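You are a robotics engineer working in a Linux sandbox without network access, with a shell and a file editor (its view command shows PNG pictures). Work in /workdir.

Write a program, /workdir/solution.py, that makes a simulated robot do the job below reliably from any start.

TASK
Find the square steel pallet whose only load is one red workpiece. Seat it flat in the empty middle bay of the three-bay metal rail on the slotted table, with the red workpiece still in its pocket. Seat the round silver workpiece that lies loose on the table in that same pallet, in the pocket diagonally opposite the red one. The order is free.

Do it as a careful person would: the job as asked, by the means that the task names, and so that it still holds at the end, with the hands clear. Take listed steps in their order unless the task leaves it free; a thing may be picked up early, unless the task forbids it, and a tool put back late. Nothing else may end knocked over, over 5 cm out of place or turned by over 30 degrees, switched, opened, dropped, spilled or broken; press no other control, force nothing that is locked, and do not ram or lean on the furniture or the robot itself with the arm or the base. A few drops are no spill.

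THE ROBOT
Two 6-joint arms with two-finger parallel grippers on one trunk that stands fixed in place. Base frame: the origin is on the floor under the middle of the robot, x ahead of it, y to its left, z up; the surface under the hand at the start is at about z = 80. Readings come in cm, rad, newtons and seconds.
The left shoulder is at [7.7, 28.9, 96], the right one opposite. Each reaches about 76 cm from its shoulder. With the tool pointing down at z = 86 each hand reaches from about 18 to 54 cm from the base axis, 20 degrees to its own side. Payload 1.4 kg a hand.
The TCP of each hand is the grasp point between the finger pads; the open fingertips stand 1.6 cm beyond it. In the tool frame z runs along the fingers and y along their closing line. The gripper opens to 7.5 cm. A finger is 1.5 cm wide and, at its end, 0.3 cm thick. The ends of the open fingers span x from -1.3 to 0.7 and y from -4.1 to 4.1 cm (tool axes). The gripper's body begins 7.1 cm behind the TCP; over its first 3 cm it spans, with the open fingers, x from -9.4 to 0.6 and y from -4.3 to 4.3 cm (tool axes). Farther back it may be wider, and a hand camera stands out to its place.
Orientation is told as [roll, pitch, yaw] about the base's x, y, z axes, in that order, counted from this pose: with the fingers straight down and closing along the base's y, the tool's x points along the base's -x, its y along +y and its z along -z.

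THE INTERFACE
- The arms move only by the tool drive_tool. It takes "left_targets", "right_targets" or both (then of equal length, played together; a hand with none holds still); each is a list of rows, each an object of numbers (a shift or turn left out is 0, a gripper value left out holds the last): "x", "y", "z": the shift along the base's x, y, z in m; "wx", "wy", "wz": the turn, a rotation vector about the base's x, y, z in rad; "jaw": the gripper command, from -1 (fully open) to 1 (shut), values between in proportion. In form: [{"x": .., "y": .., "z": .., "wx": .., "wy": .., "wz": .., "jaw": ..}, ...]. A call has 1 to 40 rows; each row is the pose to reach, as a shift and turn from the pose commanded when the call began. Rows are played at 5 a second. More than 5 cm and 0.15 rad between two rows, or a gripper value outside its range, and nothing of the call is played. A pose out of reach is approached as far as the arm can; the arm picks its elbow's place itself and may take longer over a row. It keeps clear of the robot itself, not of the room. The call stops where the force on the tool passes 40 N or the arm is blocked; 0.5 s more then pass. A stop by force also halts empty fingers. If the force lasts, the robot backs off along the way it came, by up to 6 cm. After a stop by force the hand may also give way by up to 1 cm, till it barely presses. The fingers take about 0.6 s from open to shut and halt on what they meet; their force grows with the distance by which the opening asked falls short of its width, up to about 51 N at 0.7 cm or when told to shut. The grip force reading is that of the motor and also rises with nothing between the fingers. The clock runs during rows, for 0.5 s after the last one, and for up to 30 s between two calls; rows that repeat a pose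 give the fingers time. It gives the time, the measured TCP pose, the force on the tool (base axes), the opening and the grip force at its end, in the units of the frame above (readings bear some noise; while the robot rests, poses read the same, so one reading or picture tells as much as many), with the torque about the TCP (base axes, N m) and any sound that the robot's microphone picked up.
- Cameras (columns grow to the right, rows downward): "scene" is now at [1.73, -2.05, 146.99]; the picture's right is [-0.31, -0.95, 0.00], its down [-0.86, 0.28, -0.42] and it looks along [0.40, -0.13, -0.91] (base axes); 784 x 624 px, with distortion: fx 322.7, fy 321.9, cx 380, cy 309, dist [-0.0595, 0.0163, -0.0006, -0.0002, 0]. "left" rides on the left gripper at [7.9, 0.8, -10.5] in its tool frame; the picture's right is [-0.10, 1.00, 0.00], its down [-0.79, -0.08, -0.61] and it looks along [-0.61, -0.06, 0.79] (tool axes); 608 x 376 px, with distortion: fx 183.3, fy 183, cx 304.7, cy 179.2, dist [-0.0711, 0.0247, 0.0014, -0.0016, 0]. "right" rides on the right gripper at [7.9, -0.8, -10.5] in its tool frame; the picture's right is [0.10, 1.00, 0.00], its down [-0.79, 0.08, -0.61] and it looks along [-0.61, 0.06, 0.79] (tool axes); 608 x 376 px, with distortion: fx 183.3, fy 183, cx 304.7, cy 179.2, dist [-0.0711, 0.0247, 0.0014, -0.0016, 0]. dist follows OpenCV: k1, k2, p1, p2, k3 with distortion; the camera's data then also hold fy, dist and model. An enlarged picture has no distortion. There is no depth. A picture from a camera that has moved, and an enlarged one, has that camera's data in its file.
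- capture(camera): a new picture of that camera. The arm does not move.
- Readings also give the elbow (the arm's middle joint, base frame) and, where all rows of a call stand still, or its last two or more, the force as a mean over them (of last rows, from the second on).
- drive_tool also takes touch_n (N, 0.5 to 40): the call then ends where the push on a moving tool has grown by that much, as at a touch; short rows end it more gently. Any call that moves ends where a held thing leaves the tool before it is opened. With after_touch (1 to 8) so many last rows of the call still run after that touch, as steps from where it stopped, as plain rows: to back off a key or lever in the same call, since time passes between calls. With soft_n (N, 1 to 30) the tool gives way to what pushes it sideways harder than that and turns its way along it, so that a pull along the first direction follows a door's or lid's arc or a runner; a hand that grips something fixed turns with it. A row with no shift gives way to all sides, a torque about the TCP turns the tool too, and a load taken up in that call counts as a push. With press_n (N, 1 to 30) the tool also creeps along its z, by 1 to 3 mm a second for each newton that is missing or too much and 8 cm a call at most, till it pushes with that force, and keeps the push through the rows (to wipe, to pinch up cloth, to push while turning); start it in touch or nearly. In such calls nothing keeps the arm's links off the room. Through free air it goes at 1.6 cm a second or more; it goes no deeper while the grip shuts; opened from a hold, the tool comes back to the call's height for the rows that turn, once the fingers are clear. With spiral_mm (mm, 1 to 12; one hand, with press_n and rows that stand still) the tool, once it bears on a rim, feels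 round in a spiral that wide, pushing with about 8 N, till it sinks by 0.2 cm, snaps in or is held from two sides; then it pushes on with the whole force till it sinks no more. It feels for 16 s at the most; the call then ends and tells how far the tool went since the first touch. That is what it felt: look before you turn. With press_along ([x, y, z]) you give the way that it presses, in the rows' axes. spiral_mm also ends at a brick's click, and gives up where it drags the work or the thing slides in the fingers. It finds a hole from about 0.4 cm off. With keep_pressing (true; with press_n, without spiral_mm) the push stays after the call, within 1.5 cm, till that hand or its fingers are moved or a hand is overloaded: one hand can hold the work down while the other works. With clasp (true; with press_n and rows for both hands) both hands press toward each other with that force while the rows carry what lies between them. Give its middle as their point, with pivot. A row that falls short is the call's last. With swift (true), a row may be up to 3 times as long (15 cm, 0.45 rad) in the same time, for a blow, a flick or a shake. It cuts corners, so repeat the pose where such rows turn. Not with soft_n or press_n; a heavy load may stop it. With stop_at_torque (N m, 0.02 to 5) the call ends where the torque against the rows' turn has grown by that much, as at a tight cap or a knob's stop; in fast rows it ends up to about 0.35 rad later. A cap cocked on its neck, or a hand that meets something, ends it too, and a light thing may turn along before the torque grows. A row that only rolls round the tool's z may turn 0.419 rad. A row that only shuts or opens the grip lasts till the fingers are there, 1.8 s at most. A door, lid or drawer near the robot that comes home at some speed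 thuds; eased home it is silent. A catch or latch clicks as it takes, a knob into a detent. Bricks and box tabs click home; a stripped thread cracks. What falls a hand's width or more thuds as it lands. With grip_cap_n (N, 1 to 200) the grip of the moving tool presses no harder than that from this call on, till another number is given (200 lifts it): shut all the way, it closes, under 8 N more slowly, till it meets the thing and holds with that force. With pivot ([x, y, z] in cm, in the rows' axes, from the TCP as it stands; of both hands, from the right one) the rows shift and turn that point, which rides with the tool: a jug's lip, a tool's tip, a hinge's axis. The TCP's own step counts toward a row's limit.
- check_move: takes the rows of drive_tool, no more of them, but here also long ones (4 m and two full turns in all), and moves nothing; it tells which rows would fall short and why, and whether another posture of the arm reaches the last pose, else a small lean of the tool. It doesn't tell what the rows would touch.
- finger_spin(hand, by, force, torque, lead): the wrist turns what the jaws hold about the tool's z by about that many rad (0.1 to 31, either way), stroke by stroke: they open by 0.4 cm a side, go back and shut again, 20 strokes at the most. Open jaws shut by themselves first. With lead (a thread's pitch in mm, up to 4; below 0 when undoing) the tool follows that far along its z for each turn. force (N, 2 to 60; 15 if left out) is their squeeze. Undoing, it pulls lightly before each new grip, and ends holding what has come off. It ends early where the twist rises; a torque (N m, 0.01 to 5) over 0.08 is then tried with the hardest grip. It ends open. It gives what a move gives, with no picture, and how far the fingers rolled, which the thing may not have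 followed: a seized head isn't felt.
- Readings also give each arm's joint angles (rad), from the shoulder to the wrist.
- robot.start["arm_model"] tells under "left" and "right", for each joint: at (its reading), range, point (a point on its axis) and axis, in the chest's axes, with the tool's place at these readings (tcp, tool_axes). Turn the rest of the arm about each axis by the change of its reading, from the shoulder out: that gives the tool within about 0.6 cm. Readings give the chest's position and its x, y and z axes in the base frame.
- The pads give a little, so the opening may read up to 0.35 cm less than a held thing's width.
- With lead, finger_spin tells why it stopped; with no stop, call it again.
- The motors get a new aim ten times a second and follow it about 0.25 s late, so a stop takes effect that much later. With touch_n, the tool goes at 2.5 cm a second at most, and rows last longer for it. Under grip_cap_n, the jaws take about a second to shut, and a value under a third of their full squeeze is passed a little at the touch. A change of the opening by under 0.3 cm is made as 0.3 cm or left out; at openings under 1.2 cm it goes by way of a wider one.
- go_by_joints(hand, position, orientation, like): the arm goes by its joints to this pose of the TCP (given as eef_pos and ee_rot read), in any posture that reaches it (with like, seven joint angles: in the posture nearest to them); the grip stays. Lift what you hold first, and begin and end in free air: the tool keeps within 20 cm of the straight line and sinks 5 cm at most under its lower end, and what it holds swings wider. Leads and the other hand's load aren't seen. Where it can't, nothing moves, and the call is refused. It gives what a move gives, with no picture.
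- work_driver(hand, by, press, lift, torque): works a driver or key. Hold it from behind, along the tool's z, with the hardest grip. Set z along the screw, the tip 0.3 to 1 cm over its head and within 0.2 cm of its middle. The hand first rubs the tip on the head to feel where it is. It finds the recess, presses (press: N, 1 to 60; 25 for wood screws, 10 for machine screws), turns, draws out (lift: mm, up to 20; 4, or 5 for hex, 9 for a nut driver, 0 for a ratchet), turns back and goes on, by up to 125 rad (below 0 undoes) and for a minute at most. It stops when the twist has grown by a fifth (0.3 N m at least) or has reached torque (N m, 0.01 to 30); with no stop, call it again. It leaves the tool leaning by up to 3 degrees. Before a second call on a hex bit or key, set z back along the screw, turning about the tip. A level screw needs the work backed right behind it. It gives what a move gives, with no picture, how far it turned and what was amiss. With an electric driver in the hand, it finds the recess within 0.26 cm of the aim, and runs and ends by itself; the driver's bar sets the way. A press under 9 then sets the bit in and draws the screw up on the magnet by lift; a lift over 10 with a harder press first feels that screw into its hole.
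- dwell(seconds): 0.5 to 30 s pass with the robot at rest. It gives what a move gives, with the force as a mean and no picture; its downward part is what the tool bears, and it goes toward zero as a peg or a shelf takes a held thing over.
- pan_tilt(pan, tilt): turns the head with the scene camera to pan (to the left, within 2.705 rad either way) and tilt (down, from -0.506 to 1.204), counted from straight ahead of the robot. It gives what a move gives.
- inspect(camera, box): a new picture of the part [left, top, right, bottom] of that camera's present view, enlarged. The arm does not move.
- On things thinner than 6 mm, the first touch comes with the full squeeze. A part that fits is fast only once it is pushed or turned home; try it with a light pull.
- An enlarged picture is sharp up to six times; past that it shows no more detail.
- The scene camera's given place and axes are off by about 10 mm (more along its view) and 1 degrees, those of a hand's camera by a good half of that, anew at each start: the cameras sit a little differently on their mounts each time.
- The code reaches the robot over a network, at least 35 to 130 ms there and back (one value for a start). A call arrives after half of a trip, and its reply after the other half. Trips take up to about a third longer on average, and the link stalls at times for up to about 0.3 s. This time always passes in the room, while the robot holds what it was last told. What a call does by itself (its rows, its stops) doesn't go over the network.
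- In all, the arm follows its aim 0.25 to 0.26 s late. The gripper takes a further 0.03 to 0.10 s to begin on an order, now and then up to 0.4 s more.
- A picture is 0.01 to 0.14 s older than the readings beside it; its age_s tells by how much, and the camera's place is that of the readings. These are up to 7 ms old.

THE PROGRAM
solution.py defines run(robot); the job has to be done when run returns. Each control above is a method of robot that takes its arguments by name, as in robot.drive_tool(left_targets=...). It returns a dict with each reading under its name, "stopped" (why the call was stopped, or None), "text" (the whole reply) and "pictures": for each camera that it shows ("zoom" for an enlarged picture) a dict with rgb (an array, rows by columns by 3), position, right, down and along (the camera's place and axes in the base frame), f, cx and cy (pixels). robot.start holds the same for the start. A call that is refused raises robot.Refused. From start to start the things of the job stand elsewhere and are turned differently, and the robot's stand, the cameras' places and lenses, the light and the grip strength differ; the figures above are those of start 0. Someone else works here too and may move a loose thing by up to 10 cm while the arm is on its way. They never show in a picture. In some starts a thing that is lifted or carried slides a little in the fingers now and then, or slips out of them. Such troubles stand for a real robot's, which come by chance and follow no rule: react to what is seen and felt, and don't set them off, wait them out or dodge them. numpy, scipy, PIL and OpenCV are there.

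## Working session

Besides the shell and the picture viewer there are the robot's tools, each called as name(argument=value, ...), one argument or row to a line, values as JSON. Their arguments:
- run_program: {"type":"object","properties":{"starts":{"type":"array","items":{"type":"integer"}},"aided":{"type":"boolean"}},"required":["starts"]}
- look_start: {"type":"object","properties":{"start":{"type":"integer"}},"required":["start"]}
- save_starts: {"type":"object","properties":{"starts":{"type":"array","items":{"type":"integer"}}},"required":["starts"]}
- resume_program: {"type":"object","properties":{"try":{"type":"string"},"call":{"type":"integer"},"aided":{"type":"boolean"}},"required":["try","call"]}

Start 0 reads:
time_s: 0.0
left_eef_pos: [31.21, 11.53, 99.73]
left_ee_rot: [-0.009, -0.002, -0.003]
left_wrist_force: [-0.5, -0.4, -0.5]
left_moment: [-0.01, 0.01, -0.01]
left_gripper_width: 7.5
left_gripper_force: 0.1
left_joint angles: [0.555, 0.295, 0.0, 1.417, 1.424, 1.564, 0.552]
left_elbow: [14.2, 24.91, 121.31]
right_eef_pos: [29.33, -15.68, 99.64]
right_ee_rot: [0.007, 0.002, 0.003]
right_wrist_force: [-0.1, 0.2, -1.1]
right_moment: [0.01, 0.01, 0.02]
right_gripper_width: 7.5
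right_gripper_force: 0.0
right_joint angles: [0.473, 0.152, 0.0, 1.597, 1.391, 1.564, 0.469]
right_elbow: [11.28, -27.3, 122.1]
chest position: [0.0, 0.0, 95.99]
chest axes: [[1.0, -0.0002, 0.0], [0.0002, 1.0, 0.0], [0.0, 0.0, 1.0]]
head pan, tilt: [-0.312, 1.14]
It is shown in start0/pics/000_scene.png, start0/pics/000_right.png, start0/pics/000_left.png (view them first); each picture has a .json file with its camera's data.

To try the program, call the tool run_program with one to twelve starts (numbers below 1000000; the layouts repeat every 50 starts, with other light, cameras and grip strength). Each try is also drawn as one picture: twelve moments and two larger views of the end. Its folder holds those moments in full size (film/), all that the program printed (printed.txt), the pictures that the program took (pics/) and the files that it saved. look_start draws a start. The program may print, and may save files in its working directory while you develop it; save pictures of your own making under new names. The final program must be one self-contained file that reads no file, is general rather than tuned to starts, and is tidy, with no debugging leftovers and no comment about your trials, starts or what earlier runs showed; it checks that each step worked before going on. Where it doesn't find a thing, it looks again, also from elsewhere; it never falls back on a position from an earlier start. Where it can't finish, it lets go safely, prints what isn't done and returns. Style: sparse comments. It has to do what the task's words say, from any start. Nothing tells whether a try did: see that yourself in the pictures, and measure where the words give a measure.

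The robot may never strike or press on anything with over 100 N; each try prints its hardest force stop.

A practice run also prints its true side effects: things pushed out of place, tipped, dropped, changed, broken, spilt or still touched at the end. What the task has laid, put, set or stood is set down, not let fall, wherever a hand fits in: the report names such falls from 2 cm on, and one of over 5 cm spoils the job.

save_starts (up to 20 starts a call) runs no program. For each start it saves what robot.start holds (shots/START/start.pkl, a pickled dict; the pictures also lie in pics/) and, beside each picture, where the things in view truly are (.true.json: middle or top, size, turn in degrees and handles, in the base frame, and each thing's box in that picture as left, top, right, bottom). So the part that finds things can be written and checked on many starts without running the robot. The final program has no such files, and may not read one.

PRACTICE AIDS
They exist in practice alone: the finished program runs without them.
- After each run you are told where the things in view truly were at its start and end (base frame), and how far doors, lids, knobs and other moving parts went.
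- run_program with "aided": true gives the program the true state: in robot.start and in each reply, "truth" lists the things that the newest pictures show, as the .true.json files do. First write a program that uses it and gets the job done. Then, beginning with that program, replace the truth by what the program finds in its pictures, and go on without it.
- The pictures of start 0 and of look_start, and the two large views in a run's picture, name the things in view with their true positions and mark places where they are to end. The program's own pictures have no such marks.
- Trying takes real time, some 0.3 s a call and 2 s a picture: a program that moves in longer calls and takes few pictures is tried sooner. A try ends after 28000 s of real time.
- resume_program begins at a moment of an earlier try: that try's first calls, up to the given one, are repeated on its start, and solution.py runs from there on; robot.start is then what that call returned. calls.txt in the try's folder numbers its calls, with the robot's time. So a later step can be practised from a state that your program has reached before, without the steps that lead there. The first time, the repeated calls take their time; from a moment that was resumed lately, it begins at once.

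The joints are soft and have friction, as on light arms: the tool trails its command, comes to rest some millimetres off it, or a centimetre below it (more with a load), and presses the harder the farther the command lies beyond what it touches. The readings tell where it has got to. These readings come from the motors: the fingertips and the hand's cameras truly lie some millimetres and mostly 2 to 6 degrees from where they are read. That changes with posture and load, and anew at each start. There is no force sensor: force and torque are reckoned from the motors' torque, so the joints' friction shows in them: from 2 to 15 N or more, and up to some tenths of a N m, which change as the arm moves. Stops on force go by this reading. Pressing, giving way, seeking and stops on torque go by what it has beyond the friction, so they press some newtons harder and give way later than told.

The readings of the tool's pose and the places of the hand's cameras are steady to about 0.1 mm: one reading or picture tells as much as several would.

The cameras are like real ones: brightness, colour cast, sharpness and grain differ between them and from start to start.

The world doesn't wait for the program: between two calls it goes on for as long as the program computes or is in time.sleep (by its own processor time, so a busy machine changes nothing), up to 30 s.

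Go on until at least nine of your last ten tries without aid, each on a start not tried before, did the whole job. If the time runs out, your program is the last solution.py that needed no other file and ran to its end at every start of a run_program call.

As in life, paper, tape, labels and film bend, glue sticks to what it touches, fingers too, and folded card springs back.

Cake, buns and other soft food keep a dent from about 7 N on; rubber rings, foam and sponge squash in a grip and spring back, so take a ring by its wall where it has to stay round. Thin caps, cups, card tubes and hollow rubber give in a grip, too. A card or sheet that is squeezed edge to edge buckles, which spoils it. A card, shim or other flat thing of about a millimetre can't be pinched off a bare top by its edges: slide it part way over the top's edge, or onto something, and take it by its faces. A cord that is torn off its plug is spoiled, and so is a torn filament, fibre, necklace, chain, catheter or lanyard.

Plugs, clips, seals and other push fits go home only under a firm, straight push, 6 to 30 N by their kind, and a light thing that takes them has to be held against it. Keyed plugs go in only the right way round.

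```bash
cd /workdir; ls -laR . | head -50; cat start0/pics/*.json; nproc; free -g; python3 -c "import cv2, numpy, scipy; print(cv2.__version__, numpy.__version__, scipy.__version__)"
```

```text
.:
total 16
drwxr-xr-x  4 agent agent 4096 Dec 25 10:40 .
drwxr-xr-x 22 root  root  4096 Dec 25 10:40 ..
drwxr-xr-x  2 agent agent 4096 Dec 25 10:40 pics
drwxr-xr-x  3 agent agent 4096 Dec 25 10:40 start0

./pics:
total 8
drwxr-xr-x 2 agent agent 4096 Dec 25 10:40 .
drwxr-xr-x 4 agent agent 4096 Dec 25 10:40 ..

./start0:
total 12
drwxr-xr-x 3 agent agent 4096 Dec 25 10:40 .
drwxr-xr-x 4 agent agent 4096 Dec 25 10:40 ..
drwxr-xr-x 2 agent agent 4096 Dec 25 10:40 pics

./start0/pics:
total 1348
drwxr-xr-x 2 agent agent   4096 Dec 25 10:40 .
drwxr-xr-x 3 agent agent   4096 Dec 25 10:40 ..
-rw-r--r-- 1 agent agent    275 Jan  1  1970 000_left.json
-rw-r--r-- 1 agent agent 329054 Jan  1  1970 000_left.png
-rw-r--r-- 1 agent agent    275 Jan  1  1970 000_right.json
-rw-r--r-- 1 agent agent 316734 Jan  1  1970 000_right.png
-rw-r--r-- 1 agent agent    276 Jan  1  1970 000_scene.json
-rw-r--r-- 1 agent agent 707228 Jan  1  1970 000_scene.png
{"position": [23.27, 12.48, 110.21], "right": [0.1005, 0.9949, -0.009], "down": [0.7856, -0.0738, 0.6143], "along": [0.6105, -0.0688, -0.789], "f": 183.3, "cx": 304.7, "cy": 179.2, "fy": 183.0, "dist": [-0.0711, 0.0247, 0.0014, -0.0016, 0], "model": "radial", "age_s": 0.082}{"position": [21.35, -16.5, 110.17], "right": [-0.1013, 0.9949, 0.0065], "down": [0.7876, 0.0762, 0.6115], "along": [0.6079, 0.0671, -0.7912], "f": 183.3, "cx": 304.7, "cy": 179.2, "fy": 183.0, "dist": [-0.0711, 0.0247, 0.0014, -0.0016, 0], "model": "radial", "age_s": 0.093}{"position": [1.73, -2.05, 146.99], "right": [-0.3083, -0.9513, 0.0], "down": [-0.8646, 0.2802, -0.4171],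 "along": [0.3968, -0.1286, -0.9088], "f": 322.7, "cx": 380.0, "cy": 309.0, "fy": 321.9, "dist": [-0.0595, 0.0163, -0.0006, -0.0002, 0], "model": "radial", "age_s": 0.078}2
               total        used        free      shared  buff/cache   available
Mem:               3           0           3           0           0           3
Swap:              0           0           0
4.12.0 2.3.5 1.16.1
```

View /workdir/start0/pics/000_scene.png

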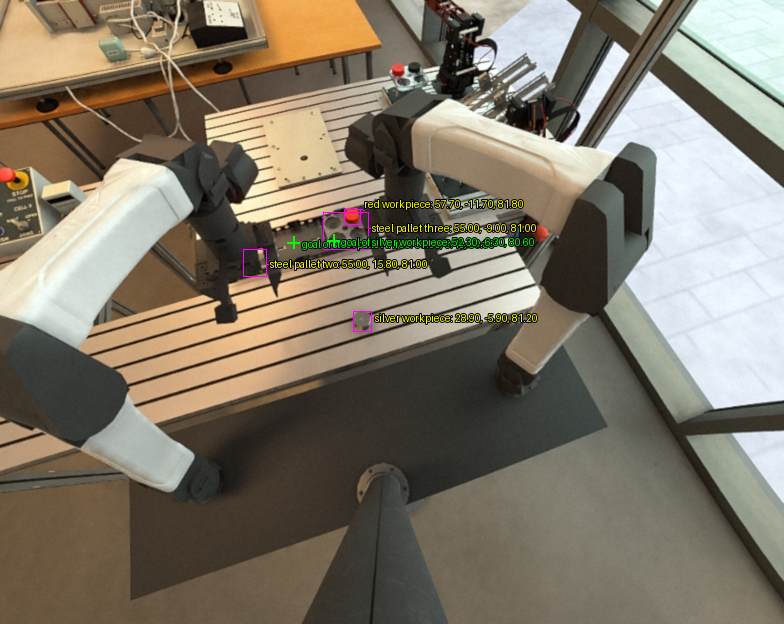

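View /workdir/start0/pics/000_right.png

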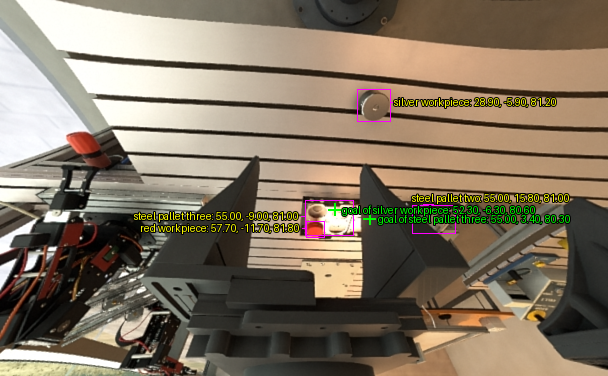

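View /workdir/start0/pics/000_left.png

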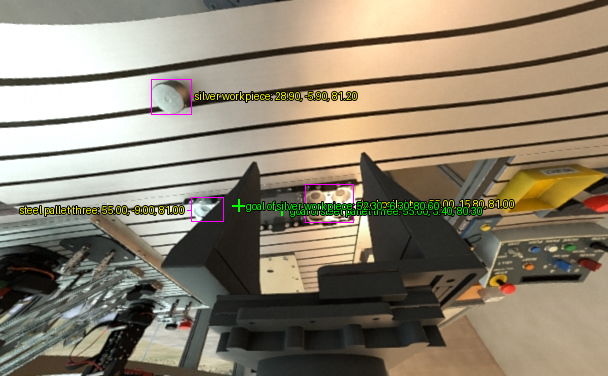

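save_starts(
  starts=[0,1,2,3,4,5,6,7,8,9,10,11,12,13,14,15,16,17,18,19],
)

```text
shots/0: start.pkl, pics/000_scene.true.json, pics/000_right.true.json, pics/000_left.true.json
shots/1: start.pkl, pics/000_scene.true.json, pics/000_right.true.json, pics/000_left.true.json
shots/2: start.pkl, pics/000_scene.true.json, pics/000_right.true.json, pics/000_left.true.json
shots/3: start.pkl, pics/000_scene.true.json, pics/000_right.true.json, pics/000_left.true.json
shots/4: start.pkl, pics/000_scene.true.json, pics/000_right.true.json, pics/000_left.true.json
shots/5: start.pkl, pics/000_scene.true.json, pics/000_right.true.json, pics/000_left.true.json
shots/6: start.pkl, pics/000_scene.true.json, pics/000_right.true.json, pics/000_left.true.json
shots/7: start.pkl, pics/000_scene.true.json, pics/000_right.true.json, pics/000_left.true.json
shots/8: start.pkl, pics/000_scene.true.json, pics/000_right.true.json, pics/000_left.true.json
shots/9: start.pkl, pics/000_scene.true.json, pics/000_right.true.json, pics/000_left.true.json
shots/10: start.pkl, pics/000_scene.true.json, pics/000_right.true.json, pics/000_left.true.json
shots/11: start.pkl, pics/000_scene.true.json, pics/000_right.true.json, pics/000_left.true.json
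shots/12: start.pkl, pics/000_scene.true.json, pics/000_right.true.json, pics/000_left.true.json
shots/13: start.pkl, pics/000_scene.true.json, pics/000_right.true.json, pics/000_left.true.json
shots/14: start.pkl, pics/000_scene.true.json, pics/000_right.true.json, pics/000_left.true.json
shots/15: start.pkl, pics/000_scene.true.json, pics/000_right.true.json, pics/000_left.true.json
shots/16: start.pkl, pics/000_scene.true.json, pics/000_right.true.json, pics/000_left.true.json
shots/17: start.pkl, pics/000_scene.true.json, pics/000_right.true.json, pics/000_left.true.json
shots/18: start.pkl, pics/000_scene.true.json, pics/000_right.true.json, pics/000_left.true.json
shots/19: start.pkl, pics/000_scene.true.json, pics/000_right.true.json, pics/000_left.true.json
```

look_start(
  start=1,
)

```text
time_s: 0.0
left_eef_pos: [31.1, 11.73, 99.79]
left_ee_rot: [-0.009, 0.002, -0.004]
left_wrist_force: [-0.7, 0.1, -0.2]
left_moment: [-0.05, 0.0, 0.02]
left_gripper_width: 7.49
left_gripper_force: 0.2
left_joint angles: [0.552, 0.29, 0.0, 1.421, 1.428, 1.562, 0.548]
left_elbow: [14.1, 25.0, 121.31]
right_eef_pos: [30.26, -13.38, 99.7]
right_ee_rot: [0.0, 0.016, 0.003]
right_wrist_force: [0.4, -0.9, -0.2]
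right_moment: [0.0, 0.01, 0.02]
right_gripper_width: 7.49
right_gripper_force: 0.0
right_joint angles: [0.522, 0.241, 0.0, 1.491, 1.424, 1.564, 0.518]
right_elbow: [13.19, -25.91, 121.59]
chest position: [0.01, -0.01, 96.01]
chest axes: [[1.0, -0.0002, 0.0], [0.0002, 1.0, 0.0], [0.0, 0.0, 1.0]]
head pan, tilt: [0.117, 0.819]
pictures: runs/002_start1/pics/000_scene.png, runs/002_start1/pics/000_right.png, runs/002_start1/pics/000_left.png
```

save_starts(
  starts=[20,21,22,23,24,25,26,27,28,29,30,31,32,33,34,35,36,37,38,39],
)

```text
shots/20: start.pkl, pics/000_scene.true.json, pics/000_right.true.json, pics/000_left.true.json
shots/21: start.pkl, pics/000_scene.true.json, pics/000_right.true.json, pics/000_left.true.json
shots/22: start.pkl, pics/000_scene.true.json, pics/000_right.true.json, pics/000_left.true.json
shots/23: start.pkl, pics/000_scene.true.json, pics/000_right.true.json, pics/000_left.true.json
shots/24: start.pkl, pics/000_scene.true.json, pics/000_right.true.json, pics/000_left.true.json
shots/25: start.pkl, pics/000_scene.true.json, pics/000_right.true.json, pics/000_left.true.json
shots/26: start.pkl, pics/000_scene.true.json, pics/000_right.true.json, pics/000_left.true.json
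shots/27: start.pkl, pics/000_scene.true.json, pics/000_right.true.json, pics/000_left.true.json
shots/28: start.pkl, pics/000_scene.true.json, pics/000_right.true.json, pics/000_left.true.json
shots/29: start.pkl, pics/000_scene.true.json, pics/000_right.true.json, pics/000_left.true.json
shots/30: start.pkl, pics/000_scene.true.json, pics/000_right.true.json, pics/000_left.true.json
shots/31: start.pkl, pics/000_scene.true.json, pics/000_right.true.json, pics/000_left.true.json
shots/32: start.pkl, pics/000_scene.true.json, pics/000_right.true.json, pics/000_left.true.json
shots/33: start.pkl, pics/000_scene.true.json, pics/000_right.true.json, pics/000_left.true.json
shots/34: start.pkl, pics/000_scene.true.json, pics/000_right.true.json, pics/000_left.true.json
shots/35: start.pkl, pics/000_scene.true.json, pics/000_right.true.json, pics/000_left.true.json
shots/36: start.pkl, pics/000_scene.true.json, pics/000_right.true.json, pics/000_left.true.json
shots/37: start.pkl, pics/000_scene.true.json, pics/000_right.true.json, pics/000_left.true.json
shots/38: start.pkl, pics/000_scene.true.json, pics/000_right.true.json, pics/000_left.true.json
shots/39: start.pkl, pics/000_scene.true.json, pics/000_right.true.json, pics/000_left.true.json
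```

```bash
cd /workdir; ls shots/0 shots/0/pics; cat shots/0/pics/000_scene.true.json; echo; cat shots/1/pics/000_scene.true.json; python3 -c "
import pickle
d=pickle.load(open('shots/0/start.pkl','rb'))
for k,v in d.items():
    if k=='pictures':
        for c,p in v.items(): print(c,{a:(b if a!='rgb' else b.shape) for a,b in p.items()})
    else: print(k,':',v)
"
```

```text
shots/0:
pics
start.pkl

shots/0/pics:
000_left.json
000_left.png
000_left.true.json
000_right.json
000_right.png
000_right.true.json
000_scene.json
000_scene.png
000_scene.true.json
{"time_s": 0.0, "things": [{"name": "steel pallet three", "centre": [55.0, -9.0, 81.0], "size": [10.4, 10.4, 1.4], "yaw": -90.0, "tilt": 0, "foot_top_z": [80.3, 81.7], "box": [323, 212, 368, 249]}, {"name": "middle rail bay", "top": [55.0, 3.4, 80.3], "size": [11.4, 11.2], "yaw": -90.0}, {"name": "silver workpiece", "centre": [28.9, -5.9, 81.2], "size": [4.0, 4.0, 2.5], "yaw": -20.0, "tilt": 0, "foot_top_z": [80.0, 82.5], "box": [353, 311, 371, 331]}, {"name": "front left pocket of pallet three", "top": [52.3, -6.3, 80.6], "size": [4.3, 4.3], "yaw": -90.0}, {"name": "steel pallet two", "centre": [55.0, 15.8, 81.0], "size": [10.4, 10.4, 1.4], "yaw": -90.0, "tilt": 0, "foot_top_z": [80.3, 81.7], "box": [243, 249, 266, 276]}, {"name": "red workpiece", "centre": [57.7, -11.7, 81.8], "size": [4.0, 4.0, 2.5], "yaw": -90.0, "tilt": 0, "foot_top_z": [80.6, 83.1], "box": [344, 209, 360, 224]}]}
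{"time_s": 0.0, "things": [{"name": "steel pallet three", "centre": [55.3, -6.4, 81.0], "size": [10.4, 10.4, 1.4], "yaw": 179.0, "tilt": 0, "foot_top_z": [80.3, 81.7], "box": [423, 335, 471, 380]}, {"name": "middle rail bay", "top": [55.0, 8.4, 80.3], "size": [11.4, 11.2], "yaw": -90.0}, {"name": "silver workpiece", "centre": [42.5, 4.6, 81.2], "size": [4.0, 4.0, 2.5], "yaw": -32.0, "tilt": 0, "foot_top_z": [80.0, 82.5], "box": [381, 391, 402, 416]}, {"name": "front left pocket of pallet three", "top": [58.1, -3.8, 80.6], "size": [4.3, 4.3], "yaw": 179.0}, {"name": "red workpiece", "centre": [52.5, -9.0, 81.8], "size": [4.0, 4.0, 2.5], "yaw": 179.0, "tilt": 0, "foot_top_z": [80.6, 83.1], "box": [451, 355, 470, 375]}, {"name": "steel pallet two", "centre": [55.0, 20.8, 81.0], "size": [10.4, 10.4, 1.4], "yaw": -90.0, "tilt": 0, "foot_top_z": [80.3, 81.7]}]}stopped : None
text : time_s: 0.0
left_eef_pos: [31.21, 11.53, 99.73]
left_ee_rot: [-0.009, -0.002, -0.003]
left_wrist_force: [-0.5, -0.4, -0.5]
left_moment: [-0.01, 0.01, -0.01]
left_gripper_width: 7.5
left_gripper_force: 0.1
left_joint angles: [0.555, 0.295, 0.0, 1.417, 1.424, 1.564, 0.552]
left_elbow: [14.2, 24.91, 121.31]
right_eef_pos: [29.33, -15.68, 99.64]
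right_ee_rot: [0.007, 0.002, 0.003]
right_wrist_force: [-0.1, 0.2, -1.1]
right_moment: [0.01, 0.01, 0.02]
right_gripper_width: 7.5
right_gripper_force: 0.0
right_joint angles: [0.473, 0.152, 0.0, 1.597, 1.391, 1.564, 0.469]
right_elbow: [11.28, -27.3, 122.1]
chest position: [0.0, 0.0, 95.99]
chest axes: [[1.0, -0.0002, 0.0], [0.0002, 1.0, 0.0], [0.0, 0.0, 1.0]]
head pan, tilt: [-0.312, 1.14]
time_s : 0.0
left_eef_pos : [31.21, 11.53, 99.73]
left_ee_rot : [-0.009, -0.002, -0.003]
left_wrist_force : [-0.5, -0.4, -0.5]
left_moment : [-0.01, 0.01, -0.01]
left_gripper_width : 7.5
left_gripper_force : 0.1
left_joint angles : [0.555, 0.295, 0.0, 1.417, 1.424, 1.564, 0.552]
left_elbow : [14.2, 24.91, 121.31]
right_eef_pos : [29.33, -15.68, 99.64]
right_ee_rot : [0.007, 0.002, 0.003]
right_wrist_force : [-0.1, 0.2, -1.1]
right_moment : [0.01, 0.01, 0.02]
right_gripper_width : 7.5
right_gripper_force : 0.0
right_joint angles : [0.473, 0.152, 0.0, 1.597, 1.391, 1.564, 0.469]
right_elbow : [11.28, -27.3, 122.1]
chest position : [0.0, 0.0, 95.99]
chest axes : [[1.0, -0.0002, 0.0], [0.0002, 1.0, 0.0], [0.0, 0.0, 1.0]]
head pan, tilt : [-0.312, 1.14]
scene {'position': array([  1.73,  -2.05, 146.99]), 'right': array([-0.3083, -0.9513,  0.    ]), 'down': array([-0.8646,  0.2802, -0.4171]), 'along': array([ 0.3968, -0.1286, -0.9088]), 'f': 322.7, 'cx': 380.0, 'cy': 309.0, 'fy': 321.9, 'dist': array([-0.0595,  0.0163, -0.0006, -0.0002,  0.    ]), 'model': 'radial', 'age_s': 0.078, 'rgb': (624, 784, 3)}
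right {'position': array([ 21.35, -16.5 , 110.17]), 'right': array([-0.1013,  0.9949,  0.0065]), 'down': array([0.7876, 0.0762, 0.6115]), 'along': array([ 0.6079,  0.0671, -0.7912]), 'f': 183.3, 'cx': 304.7, 'cy': 179.2, 'fy': 183.0, 'dist': array([-0.0711,  0.0247,  0.0014, -0.0016,  0.    ]), 'model': 'radial', 'age_s': 0.093, 'rgb': (376, 608, 3)}
left {'position': array([ 23.27,  12.48, 110.21]), 'right': array([ 0.1005,  0.9949, -0.009 ]), 'down': array([ 0.7856, -0.0738,  0.6143]), 'along': array([ 0.6105, -0.0688, -0.789 ]), 'f': 183.3, 'cx': 304.7, 'cy': 179.2, 'fy': 183.0, 'dist': array([-0.0711,  0.0247,  0.0014, -0.0016,  0.    ]), 'model': 'radial', 'age_s': 0.082, 'rgb': (376, 608, 3)}
arm_model : {'left': {'at': [0.55501, 0.29479, 0.0, 1.41703, 1.42367, 1.56434, 0.55152], 'range': [[-2.58309, 3.01942], [-1.53589, 2.05949], [0.0, 0.0], [0.03491, 3.05433], [-1.53589, 1.53589], [0.03491, 3.10669], [-2.05949, 2.05949]], 'point': [[6.0, 30.0, -4.09], [7.7, 28.94, 0.0], [7.7, 28.94, 0.0], [14.22, 24.9, 25.26], [35.55, 11.68, 27.76], [38.95, 9.57, 20.38], [35.6, 11.63, 16.83]], 'axis': [[0.0, 0.0, -1.0], [0.5269, 0.8499, 0.0], [0.0, 0.0, 0.0], [0.5269, 0.8499, 0.0], [0.5269, 0.8499, 0.0], [0.8499, -0.5269, 0.0061], [-0.0018, 0.0086, 1.0]], 'slides': [False, False, False, False, False, False, False], 'tcp': [31.22, 11.53, 3.72], 'tool_axes': [[-1.0, 0.0035, -0.0018], [0.0035, 1.0, -0.0086], [0.0018, -0.0086, -1.0]]}, 'right': {'at': [0.47368, 0.15272, 0.0, 1.59663, 1.39068, 1.56434, 0.46984], 'range': [[-2.58309, 3.01942], [-1.53589, 2.05949], [0.0, 0.0], [0.03491, 3.05433], [-1.53589, 1.53589], [0.03491, 3.10669], [-2.05949, 2.05949]], 'point': [[6.0, -30.0, -4.09], [7.78, -29.09, 0.0], [7.78, -29.09, 0.0], [11.35, -27.25, 26.09], [33.76, -15.77, 27.65], [37.28, -13.97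, 20.25], [33.76, -15.75, 16.72]], 'axis': [[0.0, 0.0, 1.0], [-0.4561, 0.8899, 0.0], [0.0, 0.0, 0.0], [-0.4561, 0.8899, 0.0], [-0.4561, 0.8899, 0.0], [-0.8899, -0.4561, -0.0016], [-0.0015, 0.0065, -1.0]], 'slides': [False, False, False, False, False, False, False], 'tcp': [29.34, -15.68, 3.62], 'tool_axes': [[-1.0, -0.0038, 0.0015], [-0.0038, 1.0, 0.0065], [-0.0015, 0.0065, -1.0]]}}
```

View /workdir/runs/002_start1/pics/000_scene.png

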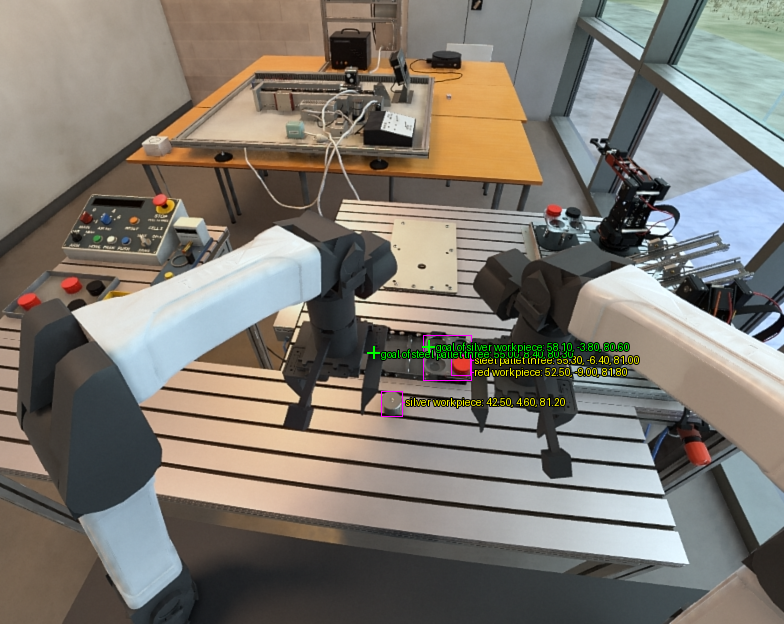

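```bash
cd /workdir; cat > tab.py <<'E'
import json,glob,pickle,sys
for s in range(50):
    try: d=pickle.load(open(f'shots/{s}/start.pkl','rb'))
    except: continue
    T={}
    for c in ['scene','left','right']:
        for t in json.load(open(f'shots/{s}/pics/000_{c}.true.json'))['things']:
            T.setdefault(t['name'],t)
    print(s, d['head pan, tilt'], d['left_eef_pos'], d['right_eef_pos'])
    for n,t in sorted(T.items()):
        print('    ',n,t.get('centre',t.get('top')),t['size'],t['yaw'],t.get('tilt'),t.get('foot_top_z'))
E
python3 tab.py | head -150
```

```text
0 [-0.312, 1.14] [31.21, 11.53, 99.73] [29.33, -15.68, 99.64]
     front left pocket of pallet three [52.3, -6.3, 80.6] [4.3, 4.3] -90.0 None None
     middle rail bay [55.0, 3.4, 80.3] [11.4, 11.2] -90.0 None None
     red workpiece [57.7, -11.7, 81.8] [4.0, 4.0, 2.5] -90.0 0 [80.6, 83.1]
     silver workpiece [28.9, -5.9, 81.2] [4.0, 4.0, 2.5] -20.0 0 [80.0, 82.5]
     steel pallet three [55.0, -9.0, 81.0] [10.4, 10.4, 1.4] -90.0 0 [80.3, 81.7]
     steel pallet two [55.0, 15.8, 81.0] [10.4, 10.4, 1.4] -90.0 0 [80.3, 81.7]
1 [0.117, 0.819] [31.1, 11.73, 99.79] [30.26, -13.38, 99.7]
     front left pocket of pallet three [58.1, -3.8, 80.6] [4.3, 4.3] 179.0 None None
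     middle rail bay [55.0, 8.4, 80.3] [11.4, 11.2] -90.0 None None
     red workpiece [52.5, -9.0, 81.8] [4.0, 4.0, 2.5] 179.0 0 [80.6, 83.1]
     silver workpiece [42.5, 4.6, 81.2] [4.0, 4.0, 2.5] -32.0 0 [80.0, 82.5]
     steel pallet three [55.3, -6.4, 81.0] [10.4, 10.4, 1.4] 179.0 0 [80.3, 81.7]
     steel pallet two [55.0, 20.8, 81.0] [10.4, 10.4, 1.4] -90.0 0 [80.3, 81.7]
2 [0.065, 0.977] [30.46, 13.25, 99.63] [30.32, -14.82, 99.95]
     front left pocket of pallet three [52.3, -1.3, 80.6] [4.3, 4.3] -90.0 None None
     middle rail bay [55.0, 8.4, 80.3] [11.4, 11.2] -90.0 None NoneTraceback (most recent call last):
  File "/workdir/tab.py", line 11, in <module>
    print('    ',n,t.get('centre',t.get('top')),t['size'],t['yaw'],t.get('tilt'),t.get('foot_top_z'))
                                                ~^^^^^^^^
KeyError: 'size'
```

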